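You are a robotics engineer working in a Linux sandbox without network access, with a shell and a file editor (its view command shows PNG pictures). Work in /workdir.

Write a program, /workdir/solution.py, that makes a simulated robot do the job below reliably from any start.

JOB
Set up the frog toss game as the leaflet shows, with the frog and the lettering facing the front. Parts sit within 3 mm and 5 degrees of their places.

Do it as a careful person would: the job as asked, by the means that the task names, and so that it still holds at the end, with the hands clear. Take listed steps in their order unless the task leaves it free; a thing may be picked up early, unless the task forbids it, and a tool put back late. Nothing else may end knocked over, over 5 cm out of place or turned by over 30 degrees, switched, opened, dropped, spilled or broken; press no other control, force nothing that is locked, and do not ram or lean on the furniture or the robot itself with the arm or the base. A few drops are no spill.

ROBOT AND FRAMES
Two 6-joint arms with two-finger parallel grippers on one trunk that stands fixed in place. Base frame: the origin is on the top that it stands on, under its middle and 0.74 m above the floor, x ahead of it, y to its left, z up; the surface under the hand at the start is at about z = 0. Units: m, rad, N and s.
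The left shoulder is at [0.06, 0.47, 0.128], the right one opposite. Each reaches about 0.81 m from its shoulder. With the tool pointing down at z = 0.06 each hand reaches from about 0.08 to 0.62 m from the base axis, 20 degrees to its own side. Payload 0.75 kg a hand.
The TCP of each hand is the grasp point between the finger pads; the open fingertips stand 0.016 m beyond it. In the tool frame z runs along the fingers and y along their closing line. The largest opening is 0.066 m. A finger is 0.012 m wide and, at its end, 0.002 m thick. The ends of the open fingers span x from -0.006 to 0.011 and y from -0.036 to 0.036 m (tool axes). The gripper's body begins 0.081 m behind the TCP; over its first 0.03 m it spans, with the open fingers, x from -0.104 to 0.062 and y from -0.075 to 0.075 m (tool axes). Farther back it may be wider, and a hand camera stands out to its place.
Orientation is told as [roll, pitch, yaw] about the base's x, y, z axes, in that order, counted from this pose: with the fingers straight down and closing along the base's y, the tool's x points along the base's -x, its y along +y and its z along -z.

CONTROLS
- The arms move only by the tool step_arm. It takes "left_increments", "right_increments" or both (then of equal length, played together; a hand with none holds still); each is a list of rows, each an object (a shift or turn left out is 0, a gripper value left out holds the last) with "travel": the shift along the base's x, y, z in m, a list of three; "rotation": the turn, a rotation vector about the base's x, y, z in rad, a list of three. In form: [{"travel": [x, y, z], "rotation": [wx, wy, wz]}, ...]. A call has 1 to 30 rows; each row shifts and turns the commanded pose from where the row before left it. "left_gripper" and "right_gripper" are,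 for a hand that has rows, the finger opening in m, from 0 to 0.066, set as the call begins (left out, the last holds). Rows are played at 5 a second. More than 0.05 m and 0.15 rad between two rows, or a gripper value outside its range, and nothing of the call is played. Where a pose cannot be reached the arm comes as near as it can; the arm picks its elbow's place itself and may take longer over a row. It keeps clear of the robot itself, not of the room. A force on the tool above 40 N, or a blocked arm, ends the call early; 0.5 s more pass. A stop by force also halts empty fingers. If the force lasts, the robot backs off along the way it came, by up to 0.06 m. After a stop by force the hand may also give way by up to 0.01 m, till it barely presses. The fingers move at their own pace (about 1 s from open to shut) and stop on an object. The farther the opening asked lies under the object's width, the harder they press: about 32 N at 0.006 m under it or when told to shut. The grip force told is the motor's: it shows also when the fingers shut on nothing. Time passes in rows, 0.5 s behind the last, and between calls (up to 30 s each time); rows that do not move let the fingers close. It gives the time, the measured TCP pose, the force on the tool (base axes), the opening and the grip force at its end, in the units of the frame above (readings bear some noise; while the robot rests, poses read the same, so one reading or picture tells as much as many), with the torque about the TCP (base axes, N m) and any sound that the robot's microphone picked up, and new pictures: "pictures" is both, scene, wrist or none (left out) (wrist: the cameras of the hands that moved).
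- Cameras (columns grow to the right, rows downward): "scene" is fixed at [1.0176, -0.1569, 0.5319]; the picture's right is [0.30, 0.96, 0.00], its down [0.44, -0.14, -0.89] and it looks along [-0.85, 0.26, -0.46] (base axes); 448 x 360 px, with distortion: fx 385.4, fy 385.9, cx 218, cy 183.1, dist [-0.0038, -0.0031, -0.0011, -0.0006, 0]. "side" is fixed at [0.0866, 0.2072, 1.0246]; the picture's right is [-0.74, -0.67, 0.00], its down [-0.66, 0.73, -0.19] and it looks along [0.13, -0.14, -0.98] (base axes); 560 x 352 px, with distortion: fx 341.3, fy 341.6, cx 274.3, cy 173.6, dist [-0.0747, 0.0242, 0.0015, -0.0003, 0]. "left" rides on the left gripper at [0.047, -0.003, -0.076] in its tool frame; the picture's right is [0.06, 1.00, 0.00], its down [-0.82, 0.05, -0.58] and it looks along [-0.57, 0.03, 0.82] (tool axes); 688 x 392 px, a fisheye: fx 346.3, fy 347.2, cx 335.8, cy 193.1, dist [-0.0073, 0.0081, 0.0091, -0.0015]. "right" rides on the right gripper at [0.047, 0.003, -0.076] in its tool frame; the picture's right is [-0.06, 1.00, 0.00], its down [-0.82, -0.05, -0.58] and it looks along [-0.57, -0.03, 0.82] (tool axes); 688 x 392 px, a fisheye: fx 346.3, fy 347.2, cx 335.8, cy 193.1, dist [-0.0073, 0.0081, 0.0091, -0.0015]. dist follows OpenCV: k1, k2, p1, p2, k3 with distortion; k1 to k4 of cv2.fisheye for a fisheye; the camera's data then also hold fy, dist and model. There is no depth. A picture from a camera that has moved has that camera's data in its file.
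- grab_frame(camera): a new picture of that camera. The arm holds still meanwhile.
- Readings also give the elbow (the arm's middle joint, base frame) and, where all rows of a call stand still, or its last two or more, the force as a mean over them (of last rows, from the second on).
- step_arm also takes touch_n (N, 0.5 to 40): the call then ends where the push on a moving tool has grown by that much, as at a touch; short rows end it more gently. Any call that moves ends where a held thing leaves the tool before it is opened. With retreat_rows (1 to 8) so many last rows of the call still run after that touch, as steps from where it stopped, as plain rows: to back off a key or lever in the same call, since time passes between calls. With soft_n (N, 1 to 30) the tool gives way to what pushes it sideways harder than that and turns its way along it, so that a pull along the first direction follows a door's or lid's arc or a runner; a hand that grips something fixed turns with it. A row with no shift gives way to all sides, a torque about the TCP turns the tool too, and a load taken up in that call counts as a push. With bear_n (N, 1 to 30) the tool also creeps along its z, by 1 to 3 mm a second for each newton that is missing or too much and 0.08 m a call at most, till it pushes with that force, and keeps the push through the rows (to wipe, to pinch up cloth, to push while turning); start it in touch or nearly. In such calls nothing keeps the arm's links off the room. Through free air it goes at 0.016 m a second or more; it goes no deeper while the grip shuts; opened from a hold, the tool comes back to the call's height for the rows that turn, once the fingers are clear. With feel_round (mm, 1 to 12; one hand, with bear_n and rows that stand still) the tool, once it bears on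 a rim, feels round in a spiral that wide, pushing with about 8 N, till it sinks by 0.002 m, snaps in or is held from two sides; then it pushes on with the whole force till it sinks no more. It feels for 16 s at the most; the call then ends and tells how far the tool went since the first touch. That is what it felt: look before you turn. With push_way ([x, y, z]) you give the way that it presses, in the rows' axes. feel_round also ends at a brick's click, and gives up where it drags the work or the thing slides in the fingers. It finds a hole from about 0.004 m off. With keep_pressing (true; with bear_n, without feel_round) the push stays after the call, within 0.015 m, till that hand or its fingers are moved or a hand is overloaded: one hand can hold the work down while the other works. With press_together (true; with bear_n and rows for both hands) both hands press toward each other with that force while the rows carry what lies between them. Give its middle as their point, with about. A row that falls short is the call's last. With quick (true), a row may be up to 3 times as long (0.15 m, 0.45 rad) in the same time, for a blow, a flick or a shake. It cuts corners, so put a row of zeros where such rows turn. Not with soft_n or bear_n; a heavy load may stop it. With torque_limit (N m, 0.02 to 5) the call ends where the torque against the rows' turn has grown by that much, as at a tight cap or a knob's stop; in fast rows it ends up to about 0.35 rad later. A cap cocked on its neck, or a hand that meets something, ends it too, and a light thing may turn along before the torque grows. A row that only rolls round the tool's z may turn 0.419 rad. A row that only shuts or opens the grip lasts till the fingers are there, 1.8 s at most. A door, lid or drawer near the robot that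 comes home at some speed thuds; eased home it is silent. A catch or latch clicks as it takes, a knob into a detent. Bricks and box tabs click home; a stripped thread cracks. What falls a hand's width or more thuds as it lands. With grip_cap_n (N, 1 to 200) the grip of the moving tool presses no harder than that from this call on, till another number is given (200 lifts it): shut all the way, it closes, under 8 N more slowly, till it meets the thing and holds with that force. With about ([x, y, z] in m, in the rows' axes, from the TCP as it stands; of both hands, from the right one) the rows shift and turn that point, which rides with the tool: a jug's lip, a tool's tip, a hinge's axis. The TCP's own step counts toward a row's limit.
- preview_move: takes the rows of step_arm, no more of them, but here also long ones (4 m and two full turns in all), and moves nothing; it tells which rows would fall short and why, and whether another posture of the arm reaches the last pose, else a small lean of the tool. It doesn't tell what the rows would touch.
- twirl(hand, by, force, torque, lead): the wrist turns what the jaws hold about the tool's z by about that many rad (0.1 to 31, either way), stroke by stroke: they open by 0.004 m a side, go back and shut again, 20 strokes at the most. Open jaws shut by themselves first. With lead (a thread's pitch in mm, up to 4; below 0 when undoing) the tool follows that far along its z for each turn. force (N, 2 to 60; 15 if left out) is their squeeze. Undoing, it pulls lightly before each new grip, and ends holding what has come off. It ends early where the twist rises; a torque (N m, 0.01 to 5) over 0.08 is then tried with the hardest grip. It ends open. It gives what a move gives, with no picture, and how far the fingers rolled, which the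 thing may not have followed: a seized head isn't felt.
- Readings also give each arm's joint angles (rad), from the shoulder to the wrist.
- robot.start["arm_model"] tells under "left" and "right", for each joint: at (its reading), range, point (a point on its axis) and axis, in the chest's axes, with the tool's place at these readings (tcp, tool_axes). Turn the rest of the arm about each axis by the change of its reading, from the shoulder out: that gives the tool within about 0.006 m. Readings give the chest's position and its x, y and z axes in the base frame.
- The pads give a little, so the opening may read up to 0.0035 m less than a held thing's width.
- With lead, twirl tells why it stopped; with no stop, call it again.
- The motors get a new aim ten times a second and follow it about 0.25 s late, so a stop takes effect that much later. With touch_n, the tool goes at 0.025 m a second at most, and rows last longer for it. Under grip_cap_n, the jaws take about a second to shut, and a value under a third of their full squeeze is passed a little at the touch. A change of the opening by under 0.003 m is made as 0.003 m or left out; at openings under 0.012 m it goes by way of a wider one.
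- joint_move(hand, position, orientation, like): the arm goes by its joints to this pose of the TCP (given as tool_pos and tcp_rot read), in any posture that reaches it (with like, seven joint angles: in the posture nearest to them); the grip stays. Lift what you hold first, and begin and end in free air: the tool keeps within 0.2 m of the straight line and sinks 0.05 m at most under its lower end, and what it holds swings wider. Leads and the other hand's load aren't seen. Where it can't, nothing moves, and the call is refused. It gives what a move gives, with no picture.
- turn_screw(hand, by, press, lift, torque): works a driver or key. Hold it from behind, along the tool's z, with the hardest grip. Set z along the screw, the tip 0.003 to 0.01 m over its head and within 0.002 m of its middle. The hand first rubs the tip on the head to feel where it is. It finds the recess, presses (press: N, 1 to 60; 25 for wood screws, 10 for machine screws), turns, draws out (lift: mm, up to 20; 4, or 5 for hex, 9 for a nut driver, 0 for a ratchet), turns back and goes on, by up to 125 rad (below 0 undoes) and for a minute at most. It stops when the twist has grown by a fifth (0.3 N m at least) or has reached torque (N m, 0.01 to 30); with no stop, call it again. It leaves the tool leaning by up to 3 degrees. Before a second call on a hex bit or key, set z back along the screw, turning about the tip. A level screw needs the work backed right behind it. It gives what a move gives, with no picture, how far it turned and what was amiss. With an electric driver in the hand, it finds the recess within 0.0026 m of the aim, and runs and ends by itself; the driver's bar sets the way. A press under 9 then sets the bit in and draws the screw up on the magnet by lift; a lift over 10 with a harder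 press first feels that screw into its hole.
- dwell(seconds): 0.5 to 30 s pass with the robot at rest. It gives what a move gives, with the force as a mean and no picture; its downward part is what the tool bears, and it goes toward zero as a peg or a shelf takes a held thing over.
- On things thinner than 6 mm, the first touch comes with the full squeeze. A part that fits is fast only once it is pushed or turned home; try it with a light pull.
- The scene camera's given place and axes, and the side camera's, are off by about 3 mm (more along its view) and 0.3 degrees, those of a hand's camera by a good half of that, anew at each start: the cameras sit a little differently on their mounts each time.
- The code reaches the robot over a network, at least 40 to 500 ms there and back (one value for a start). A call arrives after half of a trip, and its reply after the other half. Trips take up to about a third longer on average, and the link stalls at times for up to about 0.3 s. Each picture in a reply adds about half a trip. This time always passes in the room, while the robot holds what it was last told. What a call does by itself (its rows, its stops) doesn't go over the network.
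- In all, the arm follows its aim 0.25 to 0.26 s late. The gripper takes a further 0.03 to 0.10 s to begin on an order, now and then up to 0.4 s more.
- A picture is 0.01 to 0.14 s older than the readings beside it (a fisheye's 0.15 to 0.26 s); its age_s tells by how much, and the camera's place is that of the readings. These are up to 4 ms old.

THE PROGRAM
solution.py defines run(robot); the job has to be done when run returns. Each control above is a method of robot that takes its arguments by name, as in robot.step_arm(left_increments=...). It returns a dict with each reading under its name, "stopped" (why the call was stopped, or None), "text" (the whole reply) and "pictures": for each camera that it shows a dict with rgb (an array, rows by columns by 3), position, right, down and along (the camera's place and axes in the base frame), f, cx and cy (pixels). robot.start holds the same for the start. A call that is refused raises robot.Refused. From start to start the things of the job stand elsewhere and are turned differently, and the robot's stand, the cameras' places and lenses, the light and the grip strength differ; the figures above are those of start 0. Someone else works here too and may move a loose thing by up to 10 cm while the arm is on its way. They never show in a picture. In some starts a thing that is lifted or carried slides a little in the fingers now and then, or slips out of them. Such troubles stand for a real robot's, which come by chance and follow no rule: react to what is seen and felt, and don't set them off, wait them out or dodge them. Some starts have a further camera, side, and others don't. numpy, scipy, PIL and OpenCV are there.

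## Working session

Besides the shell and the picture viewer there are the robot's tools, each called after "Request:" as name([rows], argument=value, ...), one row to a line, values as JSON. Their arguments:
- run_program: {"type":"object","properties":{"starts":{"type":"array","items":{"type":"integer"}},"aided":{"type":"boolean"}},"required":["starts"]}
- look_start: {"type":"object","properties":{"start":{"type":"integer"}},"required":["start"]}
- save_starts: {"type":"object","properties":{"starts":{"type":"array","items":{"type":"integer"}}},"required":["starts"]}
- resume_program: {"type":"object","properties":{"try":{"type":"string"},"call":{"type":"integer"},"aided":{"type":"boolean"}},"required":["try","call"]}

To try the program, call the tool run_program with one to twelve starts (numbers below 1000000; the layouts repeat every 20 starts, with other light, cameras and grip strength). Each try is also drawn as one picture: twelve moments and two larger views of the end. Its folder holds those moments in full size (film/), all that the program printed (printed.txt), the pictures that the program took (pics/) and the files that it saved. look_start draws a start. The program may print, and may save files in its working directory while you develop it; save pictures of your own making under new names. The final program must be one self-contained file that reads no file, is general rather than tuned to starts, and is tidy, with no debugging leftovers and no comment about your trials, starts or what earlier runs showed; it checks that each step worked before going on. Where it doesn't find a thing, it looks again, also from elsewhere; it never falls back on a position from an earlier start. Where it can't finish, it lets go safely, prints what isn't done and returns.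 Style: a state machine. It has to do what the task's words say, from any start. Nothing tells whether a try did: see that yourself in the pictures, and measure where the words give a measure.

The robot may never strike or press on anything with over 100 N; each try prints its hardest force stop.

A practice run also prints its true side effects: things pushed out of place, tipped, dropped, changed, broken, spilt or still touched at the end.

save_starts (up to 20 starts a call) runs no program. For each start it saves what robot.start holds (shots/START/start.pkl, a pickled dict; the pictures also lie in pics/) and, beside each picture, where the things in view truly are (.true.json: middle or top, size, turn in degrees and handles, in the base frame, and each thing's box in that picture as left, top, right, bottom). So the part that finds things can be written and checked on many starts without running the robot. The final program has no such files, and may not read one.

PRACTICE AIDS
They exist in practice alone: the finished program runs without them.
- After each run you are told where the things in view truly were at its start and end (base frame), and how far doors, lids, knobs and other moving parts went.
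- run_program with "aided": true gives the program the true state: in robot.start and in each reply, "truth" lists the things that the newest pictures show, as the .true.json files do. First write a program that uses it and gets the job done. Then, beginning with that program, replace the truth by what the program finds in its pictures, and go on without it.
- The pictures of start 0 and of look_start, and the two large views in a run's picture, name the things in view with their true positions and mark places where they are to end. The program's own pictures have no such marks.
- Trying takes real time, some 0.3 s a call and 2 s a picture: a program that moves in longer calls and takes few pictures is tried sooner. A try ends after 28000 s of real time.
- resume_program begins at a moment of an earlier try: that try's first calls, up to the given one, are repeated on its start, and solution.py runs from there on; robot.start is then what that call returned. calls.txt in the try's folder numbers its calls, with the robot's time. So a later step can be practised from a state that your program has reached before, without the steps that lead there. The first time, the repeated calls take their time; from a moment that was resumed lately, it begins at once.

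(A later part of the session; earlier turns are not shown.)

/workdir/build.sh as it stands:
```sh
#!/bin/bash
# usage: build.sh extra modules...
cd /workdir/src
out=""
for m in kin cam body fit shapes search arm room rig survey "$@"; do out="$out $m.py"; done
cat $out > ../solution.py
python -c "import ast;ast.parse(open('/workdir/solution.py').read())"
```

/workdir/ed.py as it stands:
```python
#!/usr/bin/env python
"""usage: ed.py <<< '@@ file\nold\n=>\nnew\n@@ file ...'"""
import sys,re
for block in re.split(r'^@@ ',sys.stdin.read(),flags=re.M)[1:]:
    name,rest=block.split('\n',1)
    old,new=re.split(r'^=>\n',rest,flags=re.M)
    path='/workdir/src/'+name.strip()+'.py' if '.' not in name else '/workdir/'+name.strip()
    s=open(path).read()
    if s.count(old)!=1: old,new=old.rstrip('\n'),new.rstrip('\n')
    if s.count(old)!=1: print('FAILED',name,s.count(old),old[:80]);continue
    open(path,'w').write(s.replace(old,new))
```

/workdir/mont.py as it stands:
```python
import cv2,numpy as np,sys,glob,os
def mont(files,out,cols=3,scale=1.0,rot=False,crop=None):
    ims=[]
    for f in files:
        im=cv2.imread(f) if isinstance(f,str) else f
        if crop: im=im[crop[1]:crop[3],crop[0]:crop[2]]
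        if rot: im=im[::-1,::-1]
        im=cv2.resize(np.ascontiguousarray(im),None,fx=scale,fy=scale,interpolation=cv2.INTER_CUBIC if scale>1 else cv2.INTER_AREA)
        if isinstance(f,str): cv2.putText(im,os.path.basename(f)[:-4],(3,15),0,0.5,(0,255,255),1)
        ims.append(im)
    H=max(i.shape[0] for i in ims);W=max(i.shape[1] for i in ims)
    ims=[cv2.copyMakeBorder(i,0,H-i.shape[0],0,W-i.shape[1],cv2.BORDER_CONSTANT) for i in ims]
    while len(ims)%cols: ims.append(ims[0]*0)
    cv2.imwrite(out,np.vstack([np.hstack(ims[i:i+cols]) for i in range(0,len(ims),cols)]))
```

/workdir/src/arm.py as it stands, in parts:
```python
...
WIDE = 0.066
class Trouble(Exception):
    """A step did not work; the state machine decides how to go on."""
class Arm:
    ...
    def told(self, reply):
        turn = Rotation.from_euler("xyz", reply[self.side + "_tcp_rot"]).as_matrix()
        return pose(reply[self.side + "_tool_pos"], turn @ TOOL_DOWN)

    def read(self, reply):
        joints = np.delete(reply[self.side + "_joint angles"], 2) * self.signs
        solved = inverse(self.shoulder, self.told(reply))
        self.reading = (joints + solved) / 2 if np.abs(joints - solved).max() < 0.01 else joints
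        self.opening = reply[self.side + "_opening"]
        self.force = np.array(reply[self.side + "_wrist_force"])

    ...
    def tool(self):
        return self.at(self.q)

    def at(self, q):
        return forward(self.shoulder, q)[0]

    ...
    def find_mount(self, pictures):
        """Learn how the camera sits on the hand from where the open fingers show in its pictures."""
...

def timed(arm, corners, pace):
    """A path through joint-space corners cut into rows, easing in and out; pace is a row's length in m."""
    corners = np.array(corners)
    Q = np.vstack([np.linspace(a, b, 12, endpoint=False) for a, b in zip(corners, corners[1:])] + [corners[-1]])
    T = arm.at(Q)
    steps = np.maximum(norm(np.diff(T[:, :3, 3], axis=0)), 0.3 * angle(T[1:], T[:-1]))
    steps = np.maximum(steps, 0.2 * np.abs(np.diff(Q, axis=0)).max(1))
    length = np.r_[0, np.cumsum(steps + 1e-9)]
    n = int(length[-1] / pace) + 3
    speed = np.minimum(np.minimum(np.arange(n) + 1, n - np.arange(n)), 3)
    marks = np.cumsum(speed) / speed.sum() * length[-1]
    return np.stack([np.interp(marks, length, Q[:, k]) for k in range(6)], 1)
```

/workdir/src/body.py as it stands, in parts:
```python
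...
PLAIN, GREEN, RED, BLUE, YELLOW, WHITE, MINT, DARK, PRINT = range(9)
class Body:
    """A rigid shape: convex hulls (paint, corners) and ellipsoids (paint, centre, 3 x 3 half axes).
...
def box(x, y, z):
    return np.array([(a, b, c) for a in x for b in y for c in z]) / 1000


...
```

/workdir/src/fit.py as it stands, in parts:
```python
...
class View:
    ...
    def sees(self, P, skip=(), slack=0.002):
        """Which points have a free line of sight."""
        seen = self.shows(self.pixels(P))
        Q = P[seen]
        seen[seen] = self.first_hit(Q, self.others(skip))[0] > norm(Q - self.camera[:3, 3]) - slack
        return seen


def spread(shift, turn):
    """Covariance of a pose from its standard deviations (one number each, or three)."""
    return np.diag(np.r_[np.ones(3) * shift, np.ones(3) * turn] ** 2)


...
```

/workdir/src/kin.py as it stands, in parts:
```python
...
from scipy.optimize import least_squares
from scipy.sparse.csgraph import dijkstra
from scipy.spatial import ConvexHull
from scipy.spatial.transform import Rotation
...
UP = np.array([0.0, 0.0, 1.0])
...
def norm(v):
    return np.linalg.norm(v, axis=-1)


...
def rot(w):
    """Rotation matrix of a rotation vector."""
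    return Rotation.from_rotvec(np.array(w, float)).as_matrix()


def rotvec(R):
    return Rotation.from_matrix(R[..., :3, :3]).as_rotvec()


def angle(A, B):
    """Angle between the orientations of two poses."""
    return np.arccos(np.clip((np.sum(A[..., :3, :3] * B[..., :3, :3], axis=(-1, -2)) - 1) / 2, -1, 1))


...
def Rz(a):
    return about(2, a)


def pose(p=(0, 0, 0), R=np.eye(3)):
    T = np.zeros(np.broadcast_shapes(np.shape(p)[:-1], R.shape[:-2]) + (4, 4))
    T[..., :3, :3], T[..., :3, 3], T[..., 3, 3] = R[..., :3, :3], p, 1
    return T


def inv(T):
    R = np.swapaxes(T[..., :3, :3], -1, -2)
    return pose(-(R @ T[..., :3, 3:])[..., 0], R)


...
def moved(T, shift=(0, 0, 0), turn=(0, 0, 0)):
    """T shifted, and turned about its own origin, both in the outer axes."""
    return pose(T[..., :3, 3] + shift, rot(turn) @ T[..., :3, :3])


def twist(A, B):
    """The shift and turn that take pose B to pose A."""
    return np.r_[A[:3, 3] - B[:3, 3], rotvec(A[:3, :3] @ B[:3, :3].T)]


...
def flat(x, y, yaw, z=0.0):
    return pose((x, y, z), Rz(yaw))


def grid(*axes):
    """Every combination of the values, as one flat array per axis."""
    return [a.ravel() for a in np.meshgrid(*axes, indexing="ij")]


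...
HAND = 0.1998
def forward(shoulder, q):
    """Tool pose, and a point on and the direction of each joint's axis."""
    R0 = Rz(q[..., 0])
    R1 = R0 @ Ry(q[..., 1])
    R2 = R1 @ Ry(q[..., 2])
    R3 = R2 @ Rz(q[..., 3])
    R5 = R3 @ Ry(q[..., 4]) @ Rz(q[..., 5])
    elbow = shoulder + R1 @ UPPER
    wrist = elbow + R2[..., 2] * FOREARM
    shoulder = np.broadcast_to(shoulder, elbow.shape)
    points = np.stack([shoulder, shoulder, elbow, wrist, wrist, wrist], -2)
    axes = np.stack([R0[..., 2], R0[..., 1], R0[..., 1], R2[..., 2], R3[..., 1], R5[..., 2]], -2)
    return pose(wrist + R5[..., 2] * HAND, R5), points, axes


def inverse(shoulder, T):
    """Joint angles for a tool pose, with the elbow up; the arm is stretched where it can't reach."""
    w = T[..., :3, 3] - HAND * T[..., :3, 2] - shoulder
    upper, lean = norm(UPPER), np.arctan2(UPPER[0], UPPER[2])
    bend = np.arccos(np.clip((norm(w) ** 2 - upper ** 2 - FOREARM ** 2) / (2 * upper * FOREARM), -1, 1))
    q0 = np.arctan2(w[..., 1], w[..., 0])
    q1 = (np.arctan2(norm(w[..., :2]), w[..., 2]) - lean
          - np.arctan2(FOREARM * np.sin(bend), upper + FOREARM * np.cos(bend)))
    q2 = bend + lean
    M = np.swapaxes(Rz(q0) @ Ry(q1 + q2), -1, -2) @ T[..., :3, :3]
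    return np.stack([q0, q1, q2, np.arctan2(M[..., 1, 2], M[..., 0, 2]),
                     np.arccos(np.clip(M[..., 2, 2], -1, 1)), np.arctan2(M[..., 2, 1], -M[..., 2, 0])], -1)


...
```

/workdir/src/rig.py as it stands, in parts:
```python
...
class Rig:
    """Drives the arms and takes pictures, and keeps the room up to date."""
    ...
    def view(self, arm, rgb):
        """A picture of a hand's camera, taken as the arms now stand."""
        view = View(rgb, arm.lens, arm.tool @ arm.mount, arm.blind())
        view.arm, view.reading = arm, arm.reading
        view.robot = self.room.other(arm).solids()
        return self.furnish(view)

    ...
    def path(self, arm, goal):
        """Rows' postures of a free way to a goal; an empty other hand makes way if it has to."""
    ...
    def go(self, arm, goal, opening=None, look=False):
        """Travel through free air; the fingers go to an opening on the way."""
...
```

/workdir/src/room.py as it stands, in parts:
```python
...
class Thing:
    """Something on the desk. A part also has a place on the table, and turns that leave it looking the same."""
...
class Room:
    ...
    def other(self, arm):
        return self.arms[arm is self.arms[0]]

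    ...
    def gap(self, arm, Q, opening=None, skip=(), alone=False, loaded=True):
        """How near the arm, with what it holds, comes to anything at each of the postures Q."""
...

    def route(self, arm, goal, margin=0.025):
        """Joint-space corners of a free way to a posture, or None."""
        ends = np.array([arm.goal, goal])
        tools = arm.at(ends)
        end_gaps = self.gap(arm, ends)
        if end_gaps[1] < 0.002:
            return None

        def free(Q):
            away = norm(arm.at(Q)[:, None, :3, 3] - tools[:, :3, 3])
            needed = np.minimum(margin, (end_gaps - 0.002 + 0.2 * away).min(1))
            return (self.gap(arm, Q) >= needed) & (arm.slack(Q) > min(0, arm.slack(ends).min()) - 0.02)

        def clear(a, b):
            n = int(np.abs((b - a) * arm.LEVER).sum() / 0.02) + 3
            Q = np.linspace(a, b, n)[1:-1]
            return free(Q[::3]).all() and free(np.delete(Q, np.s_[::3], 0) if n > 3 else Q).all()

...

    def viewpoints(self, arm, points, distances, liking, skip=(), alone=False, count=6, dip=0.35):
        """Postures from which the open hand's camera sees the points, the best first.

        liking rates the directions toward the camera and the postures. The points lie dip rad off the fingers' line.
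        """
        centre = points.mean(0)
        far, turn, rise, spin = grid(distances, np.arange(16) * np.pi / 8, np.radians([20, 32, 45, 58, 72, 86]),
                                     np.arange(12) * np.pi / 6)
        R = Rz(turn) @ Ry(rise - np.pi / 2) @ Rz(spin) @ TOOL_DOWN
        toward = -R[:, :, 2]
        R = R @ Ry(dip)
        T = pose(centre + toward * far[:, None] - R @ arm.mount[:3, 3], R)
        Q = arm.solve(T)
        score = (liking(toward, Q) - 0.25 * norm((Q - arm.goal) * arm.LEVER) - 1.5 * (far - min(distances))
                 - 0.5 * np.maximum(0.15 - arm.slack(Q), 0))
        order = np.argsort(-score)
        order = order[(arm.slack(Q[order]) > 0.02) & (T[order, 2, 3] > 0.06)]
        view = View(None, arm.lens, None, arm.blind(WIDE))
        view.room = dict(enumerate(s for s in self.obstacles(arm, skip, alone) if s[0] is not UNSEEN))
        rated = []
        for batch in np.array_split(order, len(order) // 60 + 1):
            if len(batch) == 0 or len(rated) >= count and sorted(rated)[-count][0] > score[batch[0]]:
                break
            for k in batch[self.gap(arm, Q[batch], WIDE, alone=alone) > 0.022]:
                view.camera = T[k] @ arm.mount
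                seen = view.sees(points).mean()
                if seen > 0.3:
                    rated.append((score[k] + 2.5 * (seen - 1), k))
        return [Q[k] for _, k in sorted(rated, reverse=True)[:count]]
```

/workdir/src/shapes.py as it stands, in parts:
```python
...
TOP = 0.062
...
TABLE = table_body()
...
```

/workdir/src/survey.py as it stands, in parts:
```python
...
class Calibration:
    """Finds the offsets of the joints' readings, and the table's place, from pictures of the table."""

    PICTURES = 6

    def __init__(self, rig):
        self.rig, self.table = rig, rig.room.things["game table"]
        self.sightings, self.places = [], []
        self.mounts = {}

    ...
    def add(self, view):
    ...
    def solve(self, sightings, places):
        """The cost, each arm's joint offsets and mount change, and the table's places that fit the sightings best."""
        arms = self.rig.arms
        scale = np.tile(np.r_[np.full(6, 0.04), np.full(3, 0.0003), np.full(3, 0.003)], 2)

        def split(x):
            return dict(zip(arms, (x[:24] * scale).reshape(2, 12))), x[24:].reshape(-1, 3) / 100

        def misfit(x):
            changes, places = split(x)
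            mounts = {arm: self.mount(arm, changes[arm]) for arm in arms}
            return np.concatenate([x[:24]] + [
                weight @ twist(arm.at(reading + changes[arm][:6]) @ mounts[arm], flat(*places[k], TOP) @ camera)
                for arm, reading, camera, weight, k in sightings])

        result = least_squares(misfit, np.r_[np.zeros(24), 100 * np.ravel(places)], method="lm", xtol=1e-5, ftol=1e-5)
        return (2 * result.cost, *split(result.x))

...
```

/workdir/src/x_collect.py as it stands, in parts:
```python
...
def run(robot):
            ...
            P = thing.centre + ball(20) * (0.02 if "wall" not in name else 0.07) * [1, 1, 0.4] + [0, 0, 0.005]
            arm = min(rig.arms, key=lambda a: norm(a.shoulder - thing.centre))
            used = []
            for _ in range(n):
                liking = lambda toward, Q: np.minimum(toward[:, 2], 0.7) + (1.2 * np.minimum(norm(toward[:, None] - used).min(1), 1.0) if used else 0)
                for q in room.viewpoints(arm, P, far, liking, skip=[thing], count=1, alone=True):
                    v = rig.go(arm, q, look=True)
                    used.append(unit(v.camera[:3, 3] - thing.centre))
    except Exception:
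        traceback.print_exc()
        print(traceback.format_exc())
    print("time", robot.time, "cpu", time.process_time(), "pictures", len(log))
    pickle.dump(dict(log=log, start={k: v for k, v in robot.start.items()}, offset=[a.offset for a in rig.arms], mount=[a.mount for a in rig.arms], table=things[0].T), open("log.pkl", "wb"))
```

```bash
cd /workdir && ./ed.py <<'EOF'
@@ kin
def forward(shoulder, q):
    """Tool pose, and a point on and the direction of each joint's axis."""
    R0 = Rz(q[..., 0])
=>
def forward(base, q):
    """Tool pose, and a point on and the direction of each joint's axis; base is the shoulder's pose."""
    shoulder = base[:3, 3]
    R0 = base[:3, :3] @ Rz(q[..., 0])
@@ kin
def inverse(shoulder, T):
    """Joint angles for a tool pose, with the elbow up; the arm is stretched where it can't reach."""
    w = T[..., :3, 3] - HAND * T[..., :3, 2] - shoulder
=>
def inverse(base, T):
    """Joint angles for a tool pose, with the elbow up; the arm is stretched where it can't reach."""
    T = inv(base) @ T
    w = T[..., :3, 3] - HAND * T[..., :3, 2]
@@ kin
forward(np.zeros(3), q)
=>
forward(np.eye(4), q)
@@ arm
        self.offset, self.trim, self.way = 
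=>
        self.base = self.drawn_base = pose(self.shoulder)
        self.offset, self.trim, self.way = 
@@ arm
inverse(self.shoulder, self.told(reply))
=>
inverse(self.drawn_base, self.told(reply))
@@ arm
        return forward(self.shoulder, q)[0]

    def solve(self, T):
        return inverse(self.shoulder, T)
=>
        return forward(self.base, q)[0]

    def as_drawn(self, q):
        """The tool pose as the controller reckons it."""
        return forward(self.drawn_base, q)[0]

    def solve(self, T):
        return inverse(self.base, T)
@@ arm
forward(np.zeros(3), q)[1]
=>
forward(np.eye(4), q)[1]
@@ arm
twist(self.at(aim), self.at(self.aim))
=>
twist(self.as_drawn(aim), self.as_drawn(self.aim))
@@ arm
        points = forward(self.shoulder, q)[1]
=>
        points = forward(self.base, q)[1]
@@ arm
forward(self.shoulder, self.q if q is None else q)
=>
forward(self.base, self.q if q is None else q)
@@ rig
        T = arm.at(aim)
=>
        T = arm.as_drawn(aim)
@@ survey
    """Finds the offsets of the joints' readings, and the table's place, from pictures of the table."""

    PICTURES = 6
=>
    """Finds, from pictures of the table, its place and how each arm differs from its drawing."""

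    PICTURES = 6
    # How far off these may be: the joints' readings, the shoulder's pose, the camera's pose on the hand.
    LEEWAY = np.repeat([0.03, 0.003, 0.0045, 0.0004, 0.002], [6, 3, 3, 3, 3])
@@ survey
found.covariance[6:, 6:] + spread(0.0005, 0.002)
=>
0.35 * found.covariance[6:, 6:] + spread(0.0003, 0.001)
@@ survey
    def mount(self, arm, change):
        return pose(change[6:9], rot(change[9:])) @ self.mounts[arm]
=>
    def changed(self, arm, change):
        """Joint offsets, shoulder pose and camera mount."""
        return change[:6], moved(arm.drawn_base, change[6:9], change[9:12]), pose(change[12:15], rot(change[15:])) @ self.mounts[arm]
@@ survey
        """The cost, each arm's joint offsets and mount change, and the table's places that fit the sightings best."""
        arms = self.rig.arms
        scale = np.tile(np.r_[np.full(6, 0.04), np.full(3, 0.0003), np.full(3, 0.003)], 2)

        def split(x):
            return dict(zip(arms, (x[:24] * scale).reshape(2, 12))), x[24:].reshape(-1, 3) / 100

        def misfit(x):
            changes, places = split(x)
            mounts = {arm: self.mount(arm, changes[arm]) for arm in arms}
            return np.concatenate([x[:24]] + [
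                weight @ twist(arm.at(reading + changes[arm][:6]) @ mounts[arm], flat(*places[k], TOP) @ camera)
                for arm, reading, camera, weight, k in sightings])

        result = least_squares(misfit, np.r_[np.zeros(24), 100 * np.ravel(places)], method="lm", xtol=1e-5, ftol=1e-5)
        return (2 * result.cost, *split(result.x))

    def adopt(self, changes, places):
        self.places = list(places)
        self.table.T = flat(*places[-1], TOP)
        for arm, change in changes.items():
            arm.goal = arm.goal + change[:6] - arm.offset
            arm.offset, arm.mount = change[:6], self.mount(arm, change)
=>
        """The cost, each arm's model and the table's places that fit the sightings best."""
        whose, readings, cameras, weights, where = (np.array(column) for column in zip(*sightings))

        def split(x):
            changes = x[:36].reshape(2, 18) * self.LEEWAY
            return {arm: self.changed(arm, c) for arm, c in zip(self.rig.arms, changes)}, x[36:].reshape(-1, 3) / 100

        def misfit(x):
            models, places = split(x)
            seen = np.array([flat(*place, TOP) for place in places])[where] @ cameras
            reckoned = seen.copy()
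            for arm, (offset, base, mount) in models.items():
                reckoned[whose == arm] = forward(base, readings[whose == arm] + offset)[0] @ mount
            return np.r_[x[:36], (weights @ twist(reckoned, seen)[..., None]).ravel()]

        result = least_squares(misfit, np.r_[np.zeros(36), 100 * np.ravel(places)], xtol=1e-5, ftol=1e-5)
        return (2 * result.cost, *split(result.x))

    def adopt(self, models, places):
        self.places = list(places)
        self.table.T = flat(*places[-1], TOP)
        for arm, model in models.items():
            arm.goal = arm.goal + model[0] - arm.offset
            arm.offset, arm.base, arm.mount = model
@@ survey
            cost, changes, places = self.solve(sightings, places)
            results.append((cost + price, sightings, changes, places))
        _, self.sightings, changes, places = min(results, key=lambda result: result[0])
        self.adopt(changes, places)
=>
            cost, models, places = self.solve(sightings, places)
            results.append((cost + price, sightings, models, places))
        _, self.sightings, models, places = min(results, key=lambda result: result[0])
        self.adopt(models, places)
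@@ kin
    return np.r_[A[:3, 3] - B[:3, 3], rotvec(A[:3, :3] @ B[:3, :3].T)]
=>
    return np.concatenate([A[..., :3, 3] - B[..., :3, 3], rotvec(A @ inv(B))], -1)
EOF
cat > off.py <<'EOF'
from mt import *
class Fake:
    Refused=Exception
    def __init__(s,start): s.start=start
def run_dir(s):
    return sorted(d for d in glob.glob(f'runs/0*_start{s}') if int(d[5:8])>=12 and int(d[5:8])<=16 and os.path.exists(d+'/log.pkl'))[-1]
def set_arms(rig,D,d):
    for a,q,o in zip(rig.arms,d['q'],D['offset']): a.reading=q-o;a.goal=a.q
    arm=rig.arms[d['side']=='right'];arm.reading=d['reading'];arm.goal=arm.q
    return arm
def view_of(rig,D,d):
    return rig.view(set_arms(rig,D,d),d['rgb'])
def load(s,things=None):
    D=pickle.load(open(run_dir(s)+'/log.pkl','rb'))
    rig=Rig(Fake(D['start']),things or [Thing('game table',TABLE)])
    f=f'v/cal_{run_dir(s)[5:]}.pkl'
    if not os.path.exists(f):
        cal=Calibration(rig)
        for a in rig.arms: a.find_mount([d['rgb'] for d in D['log'] if d['side']==a.side and d['tag']=='cal']);cal.mounts[a]=a.mount
        for d in D['log']:
            if d['tag']=='cal': cal.add(view_of(rig,D,d))
        pickle.dump(([(a.offset,a.base,a.mount) for a in rig.arms],cal.table.T,cal.solve(cal.sightings,cal.places)[0],len(cal.sightings),len(cal.places)),open(f,'wb'))
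    M,T,*D['info']=pickle.load(open(f,'rb'))
    for a,m in zip(rig.arms,M): a.offset,a.base,a.mount=m;a._blinds={}
    rig.room.things['game table'].T=T
    t=D['log'][-1]['truth']['game table'][0];D['fix']=T@inv(flat(*t['centre'][:2],np.radians(t['yaw']),TOP))
    return D,rig
if __name__=='__main__':
    import sys
    for s in range(int(sys.argv[1]),int(sys.argv[2])):
        D,rig=load(s);T=rig.room.things['game table'].T;print(s,D['info'],(twist(T,inv(D['fix'])@T)*1e3).round(1),[(twist(a.base,a.drawn_base)*1e3).round(1) for a in rig.arms])
EOF
export OMP_NUM_THREADS=1; (python off.py 0 6 & python off.py 6 11; wait)
cat > r1.py <<'EOF'
from off import *
import time
for s in (3,9,10):
    D,rig=load(s);set_arms(rig,D,D['log'][-1]);L,R=rig.arms;room=rig.room
    x,y,z,a,b=((0.27, -0.24, 0.02, 0.14, 0.1) if s==9 else (0.46, -0.22, 0.02,0.1, 0.12))
    P = np.stack(grid(np.linspace(x - a, x + a, 4), np.linspace(y - b, y + b, 4), [z]), 1)
    for q in room.viewpoints(R,P,(.3,.36),lambda t,Q:t[:,2],count=3,alone=True):
        t=time.time();r=room.route(R,q);print(s,R.q,q,room.gap(R,[R.q,q]),R.tool[:3,3],R.at(q)[:3,3],r and len(r),time.time()-t)
EOF
python r1.py
```

```text
6 [np.float64(51.36943382080745), 12, 1] [-1.9  1.4  0.   0.   0.   6.4] [array([ 0.1, -2.6, -0. ,  1.2, -1.4, -0.2]), array([-0.1,  2.6, -0.1, -0.8,  3.3,  0.5])]
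7 [np.float64(58.42658130427039), 12, 1] [ 3.4  3.9  0.   0.   0.  12.4] [array([ 0.2, -0.1, -0.5, -0. , -0.6,  0. ]), array([-0.2,  0.1, -0.2,  3.7,  7.1,  0.3])]
8 [np.float64(50.85029983395132), 12, 1] [-0.7  2.3  0.   0.   0.   3.7] [array([ 0.3, -2. ,  0.3,  2.7, -1.9, -0.1]), array([-0.3,  2. , -0.3,  0.7, -6.8,  0.8])]
9 [np.float64(58.376360132176416), 11, 1] [-0.7  4.   0.   0.   0.  11. ] [array([ 0. ,  1.7,  0.4, -0.9,  0.4,  0.2]), array([-0. , -1.7,  0.1,  5.9, -0.2, -0.1])]
10 [np.float64(58.41323685995736), 12, 1] [-1.4 -1.7  0.   0.   0.  -2.1] [array([-0.2,  1.6, -0.3, -0.1,  5.4, -0.1]), array([ 0.2, -1.6, -1.1,  2.3,  7.7, -0.3])]
0 [np.float64(61.81165697656398), 12, 1] [-4.9  2.   0.   0.   0.  17.1] [array([ 0.4, -1.1,  0.8,  0.4, -1.3, -0.1]), array([-0.4,  1.1, -0.7, -1.4, -3.5,  0.9])]
1 [np.float64(58.65144025682547), 12, 1] [3.8 1.  0.  0.  0.  5. ] [array([ 0.2, -2.1,  1. ,  2. , -6.6, -0.1]), array([-0.2,  2.1, -0.8, -2. , -6.4,  0.6])]
2 [np.float64(63.60803277757862), 12, 1] [6.8 0.3 0.  0.  0.  9.9] [array([ 0.2,  1.4, -0.6, -4.1,  3.1,  0.3]), array([-0.2, -1.4,  0.5,  0.2, -4.3,  0.1])]
3 [np.float64(60.5439902663946), 12, 1] [6.6 3.9 0.  0.  0.  5.3] [array([-0.5,  0.7, -0.4,  3.2, -8.4, -0.5]), array([ 0.5, -0.7,  0.6,  8.4, -3.6, -0.5])]
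4 [np.float64(57.481192617879984), 12, 1] [-2.7  0.6  0.   0.   0.   5.5] [array([ 0.3,  1.3, -0.5, -2.2, -1.3,  0.2]), array([-0.3, -1.3, -1.2,  0.4,  0.6,  0.4])]
5 [np.float64(72.86511668597237), 13, 1] [-1.  -1.6  0.   0.   0.   2. ] [array([  0. ,   2.5,   0.3,  -4.1, -10.1,   0.2]), array([-0. , -2.5,  1. ,  0.5, -5.9, -0.2])]
3 [ 2.01  0.15  1.88 -0.85  1.86 -1.27] [ 0.77  0.25  1.1  -0.38  1.67 -1.76] [0.03 0.05] [ 0.08 -0.17  0.2 ] [ 0.43 -0.21  0.29] None 0.14785003662109375
3 [ 2.01  0.15  1.88 -0.85  1.86 -1.27] [ 1.01 -0.02  1.59 -0.62  1.41 -1.53] [0.03 0.06] [ 0.08 -0.17  0.2 ] [ 0.36 -0.21  0.27] 3 0.09857654571533203
3 [ 2.01  0.15  1.88 -0.85  1.86 -1.27] [ 0.62  0.05  1.37 -0.13  1.36 -2.64] [0.03 0.06] [ 0.08 -0.17  0.2 ] [ 0.43 -0.24  0.29] 3 0.15879607200622559
9 [ 1.46  0.38  0.89 -0.09  1.56  2.44] [ 2.    0.15  1.86 -0.85  1.86 -1.28] [0.02 0.02] [0.13 0.04 0.28] [ 0.08 -0.17  0.2 ] None 0.17163729667663574
9 [ 1.46  0.38  0.89 -0.09  1.56  2.44] [ 1.48 -0.    1.56 -0.56  1.93 -0.83] [0.02 0.06] [0.13 0.04 0.28] [ 0.19 -0.19  0.27] 2 0.018167734146118164
9 [ 1.46  0.38  0.89 -0.09  1.56  2.44] [ 1.99 -0.3   2.11 -0.82  1.75 -1.12] [0.02 0.05] [0.13 0.04 0.28] [ 0.11 -0.24  0.24] 3 0.04937314987182617
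10 [ 2.01  0.13  1.86 -0.85  1.87 -1.28] [ 0.74  0.08  1.3  -0.29  1.44 -2.41] [0.03 0.05] [ 0.08 -0.17  0.2 ] [ 0.42 -0.22  0.29] None 0.5186543464660645
10 [ 2.01  0.13  1.86 -0.85  1.87 -1.28] [ 0.77  0.25  1.06 -0.38  1.7  -1.78] [0.03 0.04] [ 0.08 -0.17  0.2 ] [ 0.43 -0.21  0.29] None 0.4662923812866211
10 [ 2.01  0.13  1.86 -0.85  1.87 -1.28] [ 0.74  0.09  1.28 -0.27  1.44 -2.55] [0.03 0.05] [ 0.08 -0.17  0.2 ] [ 0.43 -0.21  0.29] 3 0.2934865951538086
```

```bash
cd /workdir && python - <<'EOF'
s=open('src/room.py').read()
a=s.index("        def clear(a, b):");b=s.index("    def viewpoints")
new='''        def toward(a, b):
            """How far the straight way from a to b is free: b itself, a posture short of it, or None."""
            Q = np.linspace(a, b, int(np.abs((b - a) * arm.LEVER).sum() / 0.02) + 2)
            for first in range(1, len(Q), 12):
                blocked = first + np.flatnonzero(~free(Q[first:first + 12]))
                if len(blocked):
                    return Q[blocked[0] - 2] if blocked[0] > 2 else None
            return b

        def grow(tree, q):
            branch = min(tree, key=lambda branch: norm((branch[-1] - q) * arm.LEVER))
            end = toward(branch[-1], q)
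            if end is not None:
                tree.append(branch + [end])
            return end

        def straighten(way):
            kept = [0]
            while kept[-1] < len(way) - 1:
                kept.append(next((k for k in range(len(way) - 1, kept[-1] + 1, -1)
                                  if toward(way[kept[-1]], way[k]) is way[k]), kept[-1] + 1))
            return [way[k] for k in kept]

        if toward(ends[0], goal) is goal:
            return list(ends)
        # Two trees of free ways grow from the ends, first up and back, then at random, until they meet.
        trees = [[[q]] for q in ends]
        stops = [arm.solve(moved(T, lift * way)) for lift in (0.06, 0.13) for T in tools for way in (UP, -T[:3, 2])]
        for k in range(tries):
            one = k // 2 % 2
            mix = ends[0] + (ends[1] - ends[0]) * self.random.uniform(0, 1, 6)
            if k < len(stops):
                q = stops[k]
            elif k % 2:
                q = arm.solve(moved(arm.at(mix), self.random.uniform((-0.08, -0.08, 0), (0.05, 0.08, 0.2))))
            else:
                q = (mix if k % 3 else ends[one]) + self.random.normal(size=6) * 0.08 / arm.LEVER
            end = grow(trees[one], q)
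            if end is not None and grow(trees[1 - one], end) is end:
                way = straighten(trees[0][-1] + trees[1][-1][-2::-1])
                return straighten([p for a, b in zip(way, way[1:]) for p in (a, (a + b) / 2)] + way[-1:])
        return None

'''
s=s[:a]+new+s[b:]
s=s.replace("def route(self, arm, goal, margin=0.025):","def route(self, arm, goal, margin=0.025, tries=150):")
open('src/room.py','w').write(s)
s=open('src/kin.py').read()
s=s.replace("from scipy.sparse.csgraph import dijkstra\n","")
open('src/kin.py','w').write(s)
s=open('src/arm.py').read()
a=s.index("def timed(")
s=s[:a]+'''def timed(arm, corners, pace):
    """A path through joint-space corners cut into rows, slowing at each corner; pace is a row's length in m."""
    path = []
    for a, b in zip(corners, corners[1:]):
        T = arm.at(np.linspace(a, b, 13))
        steps = np.maximum(norm(np.diff(T[:, :3, 3], axis=0)), 0.3 * angle(T[1:], T[:-1]))
        length = np.r_[0, np.cumsum(np.maximum(steps, 0.2 * np.abs(b - a).max() / 12) + 1e-9)]
        n = int(length[-1] / pace) + 3
        speed = np.minimum(np.minimum(np.arange(n) + 1, n - np.arange(n)), 3)
        shares = np.interp(np.cumsum(speed) / speed.sum() * length[-1], length, np.linspace(0, 1, 13))
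        path += [a + (b - a) * share for share in shares]
    return path
'''
open('src/arm.py','w').write(s)
EOF
OMP_NUM_THREADS=1 python r1.py; sed -i 's/offset=\[a.offset for a in rig.arms\]/base=[a.base for a in rig.arms], &/' src/x_collect.py; sed -i 's/            print(traceback.format_exc())//; s/        traceback.print_exc()//' src/x_collect.py; sed -i 's/^    except Exception:$/    except Exception:\n        print(traceback.format_exc()[-600:])/' src/x_collect.py; tail -8 src/x_collect.py; ./build.sh x_collect
```

```text
3 [ 2.01  0.15  1.88 -0.85  1.86 -1.27] [ 0.77  0.25  1.1  -0.38  1.67 -1.76] [0.03 0.05] [ 0.08 -0.17  0.2 ] [ 0.43 -0.21  0.29] None 0.9407668113708496
3 [ 2.01  0.15  1.88 -0.85  1.86 -1.27] [ 1.01 -0.02  1.59 -0.62  1.41 -1.53] [0.03 0.06] [ 0.08 -0.17  0.2 ] [ 0.36 -0.21  0.27] 3 0.23544669151306152
3 [ 2.01  0.15  1.88 -0.85  1.86 -1.27] [ 0.62  0.05  1.37 -0.13  1.36 -2.64] [0.03 0.06] [ 0.08 -0.17  0.2 ] [ 0.43 -0.24  0.29] 4 0.6750750541687012
9 [ 1.46  0.38  0.89 -0.09  1.56  2.44] [ 2.    0.15  1.86 -0.85  1.86 -1.28] [0.02 0.02] [0.13 0.04 0.28] [ 0.08 -0.17  0.2 ] None 0.9467136859893799
9 [ 1.46  0.38  0.89 -0.09  1.56  2.44] [ 1.48 -0.    1.56 -0.56  1.93 -0.83] [0.02 0.06] [0.13 0.04 0.28] [ 0.19 -0.19  0.27] 2 0.018555879592895508
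9 [ 1.46  0.38  0.89 -0.09  1.56  2.44] [ 1.99 -0.3   2.11 -0.82  1.75 -1.12] [0.02 0.05] [0.13 0.04 0.28] [ 0.11 -0.24  0.24] 3 0.16857552528381348
10 [ 2.01  0.13  1.86 -0.85  1.87 -1.28] [ 0.74  0.08  1.3  -0.29  1.44 -2.41] [0.03 0.05] [ 0.08 -0.17  0.2 ] [ 0.42 -0.22  0.29] 3 0.4676651954650879
10 [ 2.01  0.13  1.86 -0.85  1.87 -1.28] [ 0.77  0.25  1.06 -0.38  1.7  -1.78] [0.03 0.04] [ 0.08 -0.17  0.2 ] [ 0.43 -0.21  0.29] 3 0.6469700336456299
10 [ 2.01  0.13  1.86 -0.85  1.87 -1.28] [ 0.74  0.09  1.28 -0.27  1.44 -2.55] [0.03 0.05] [ 0.08 -0.17  0.2 ] [ 0.43 -0.21  0.29] 4 0.6617226600646973
                    v = rig.go(arm, q, look=True)
                    used.append(unit(v.camera[:3, 3] - thing.centre))
    except Exception:
        print(traceback.format_exc()[-600:])

        print(traceback.format_exc())
    print("time", robot.time, "cpu", time.process_time(), "pictures", len(log))
    pickle.dump(dict(log=log, start={k: v for k, v in robot.start.items()}, base=[a.base for a in rig.arms], offset=[a.offset for a in rig.arms], mount=[a.mount for a in rig.arms], table=things[0].T), open("log.pkl", "wb"))
```

```bash
cd /workdir && ./ed.py <<'EOF'
@@ shapes
UNSEEN = Body([(PLAIN, box((130, 600), (-600, 600), (0, 180))),
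=>
UNSEEN = Body([(PLAIN, box((130, 600), (-600, 600), (0, 180))), (PLAIN, box((-100, 130), (-330, 330), (0, 180))),
@@ room
            for k in batch[self.gap(arm, Q[batch], WIDE, alone=alone) > 0.022]:
                view.camera = T[k] @ arm.mount
                seen = view.sees(points).mean()
                if seen > 0.3:
                    rated.append((score[k] + 2.5 * (seen - 1), k))
=>
            for k, gap in zip(batch, self.gap(arm, Q[batch], WIDE, alone=alone)):
                view.camera = T[k] @ arm.mount
                seen = view.sees(points).mean() if gap > 0.022 else 0
                if seen > 0.3:
                    rated.append((score[k] + 2.5 * (seen - 1) - 10 * max(0.04 - gap, 0), k))
@@ rig
    def park(self, arm):
=>
    def observe(self, arm, points, distances, liking, skip=()):
        """Go where the open hand's camera sees some points well; its view, or None if it can't get there."""
        for q in self.room.viewpoints(arm, points, distances, liking, skip, alone=not self.room.other(arm).load):
            try:
                return self.go(arm, q, WIDE, look=True)
            except NoWay:
                continue
        return None

    def park(self, arm):
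@@ rig
            raise Trouble(f"no free way for the {arm.side} hand")
=>
            raise NoWay(f"no free way for the {arm.side} hand")
@@ rig
            raise Trouble(f"the {arm.side} hand can't move straight there")
=>
            raise NoWay(f"the {arm.side} hand can't move straight there")
@@ arm
class Arm:
=>
class NoWay(Trouble):
    """A move could not be planned, so nothing has moved."""


class Arm:
@@ survey
            for q in self.rig.room.viewpoints(arm, points, (0.26, 0.32), liking, count=1):
                view = self.rig.go(arm, q, look=True)
                pictures.append(view.rgb)
                used.append(q)
                self.add(view)
=>
            view = self.rig.observe(arm, points, (0.26, 0.32), liking)
            if view is None:
                break
            pictures.append(view.rgb)
            used.append(arm.q)
            self.add(view)
@@ x_collect
            for q in room.viewpoints(arm, P, (0.3, 0.36), liking, count=1, alone=True):
                rig.go(arm, q, look=True)
=>
            rig.observe(arm, P, (0.3, 0.36), liking)
@@ x_collect
                for q in room.viewpoints(arm, P, far, liking, skip=[thing], count=1, alone=True):
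                    v = rig.go(arm, q, look=True)
=>
                v = rig.observe(arm, P, far, liking, skip=[thing])
                if v:
@@ x_collect

        print(traceback.format_exc())
=>
EOF
./build.sh x_collect
```

```text
(no output)
```

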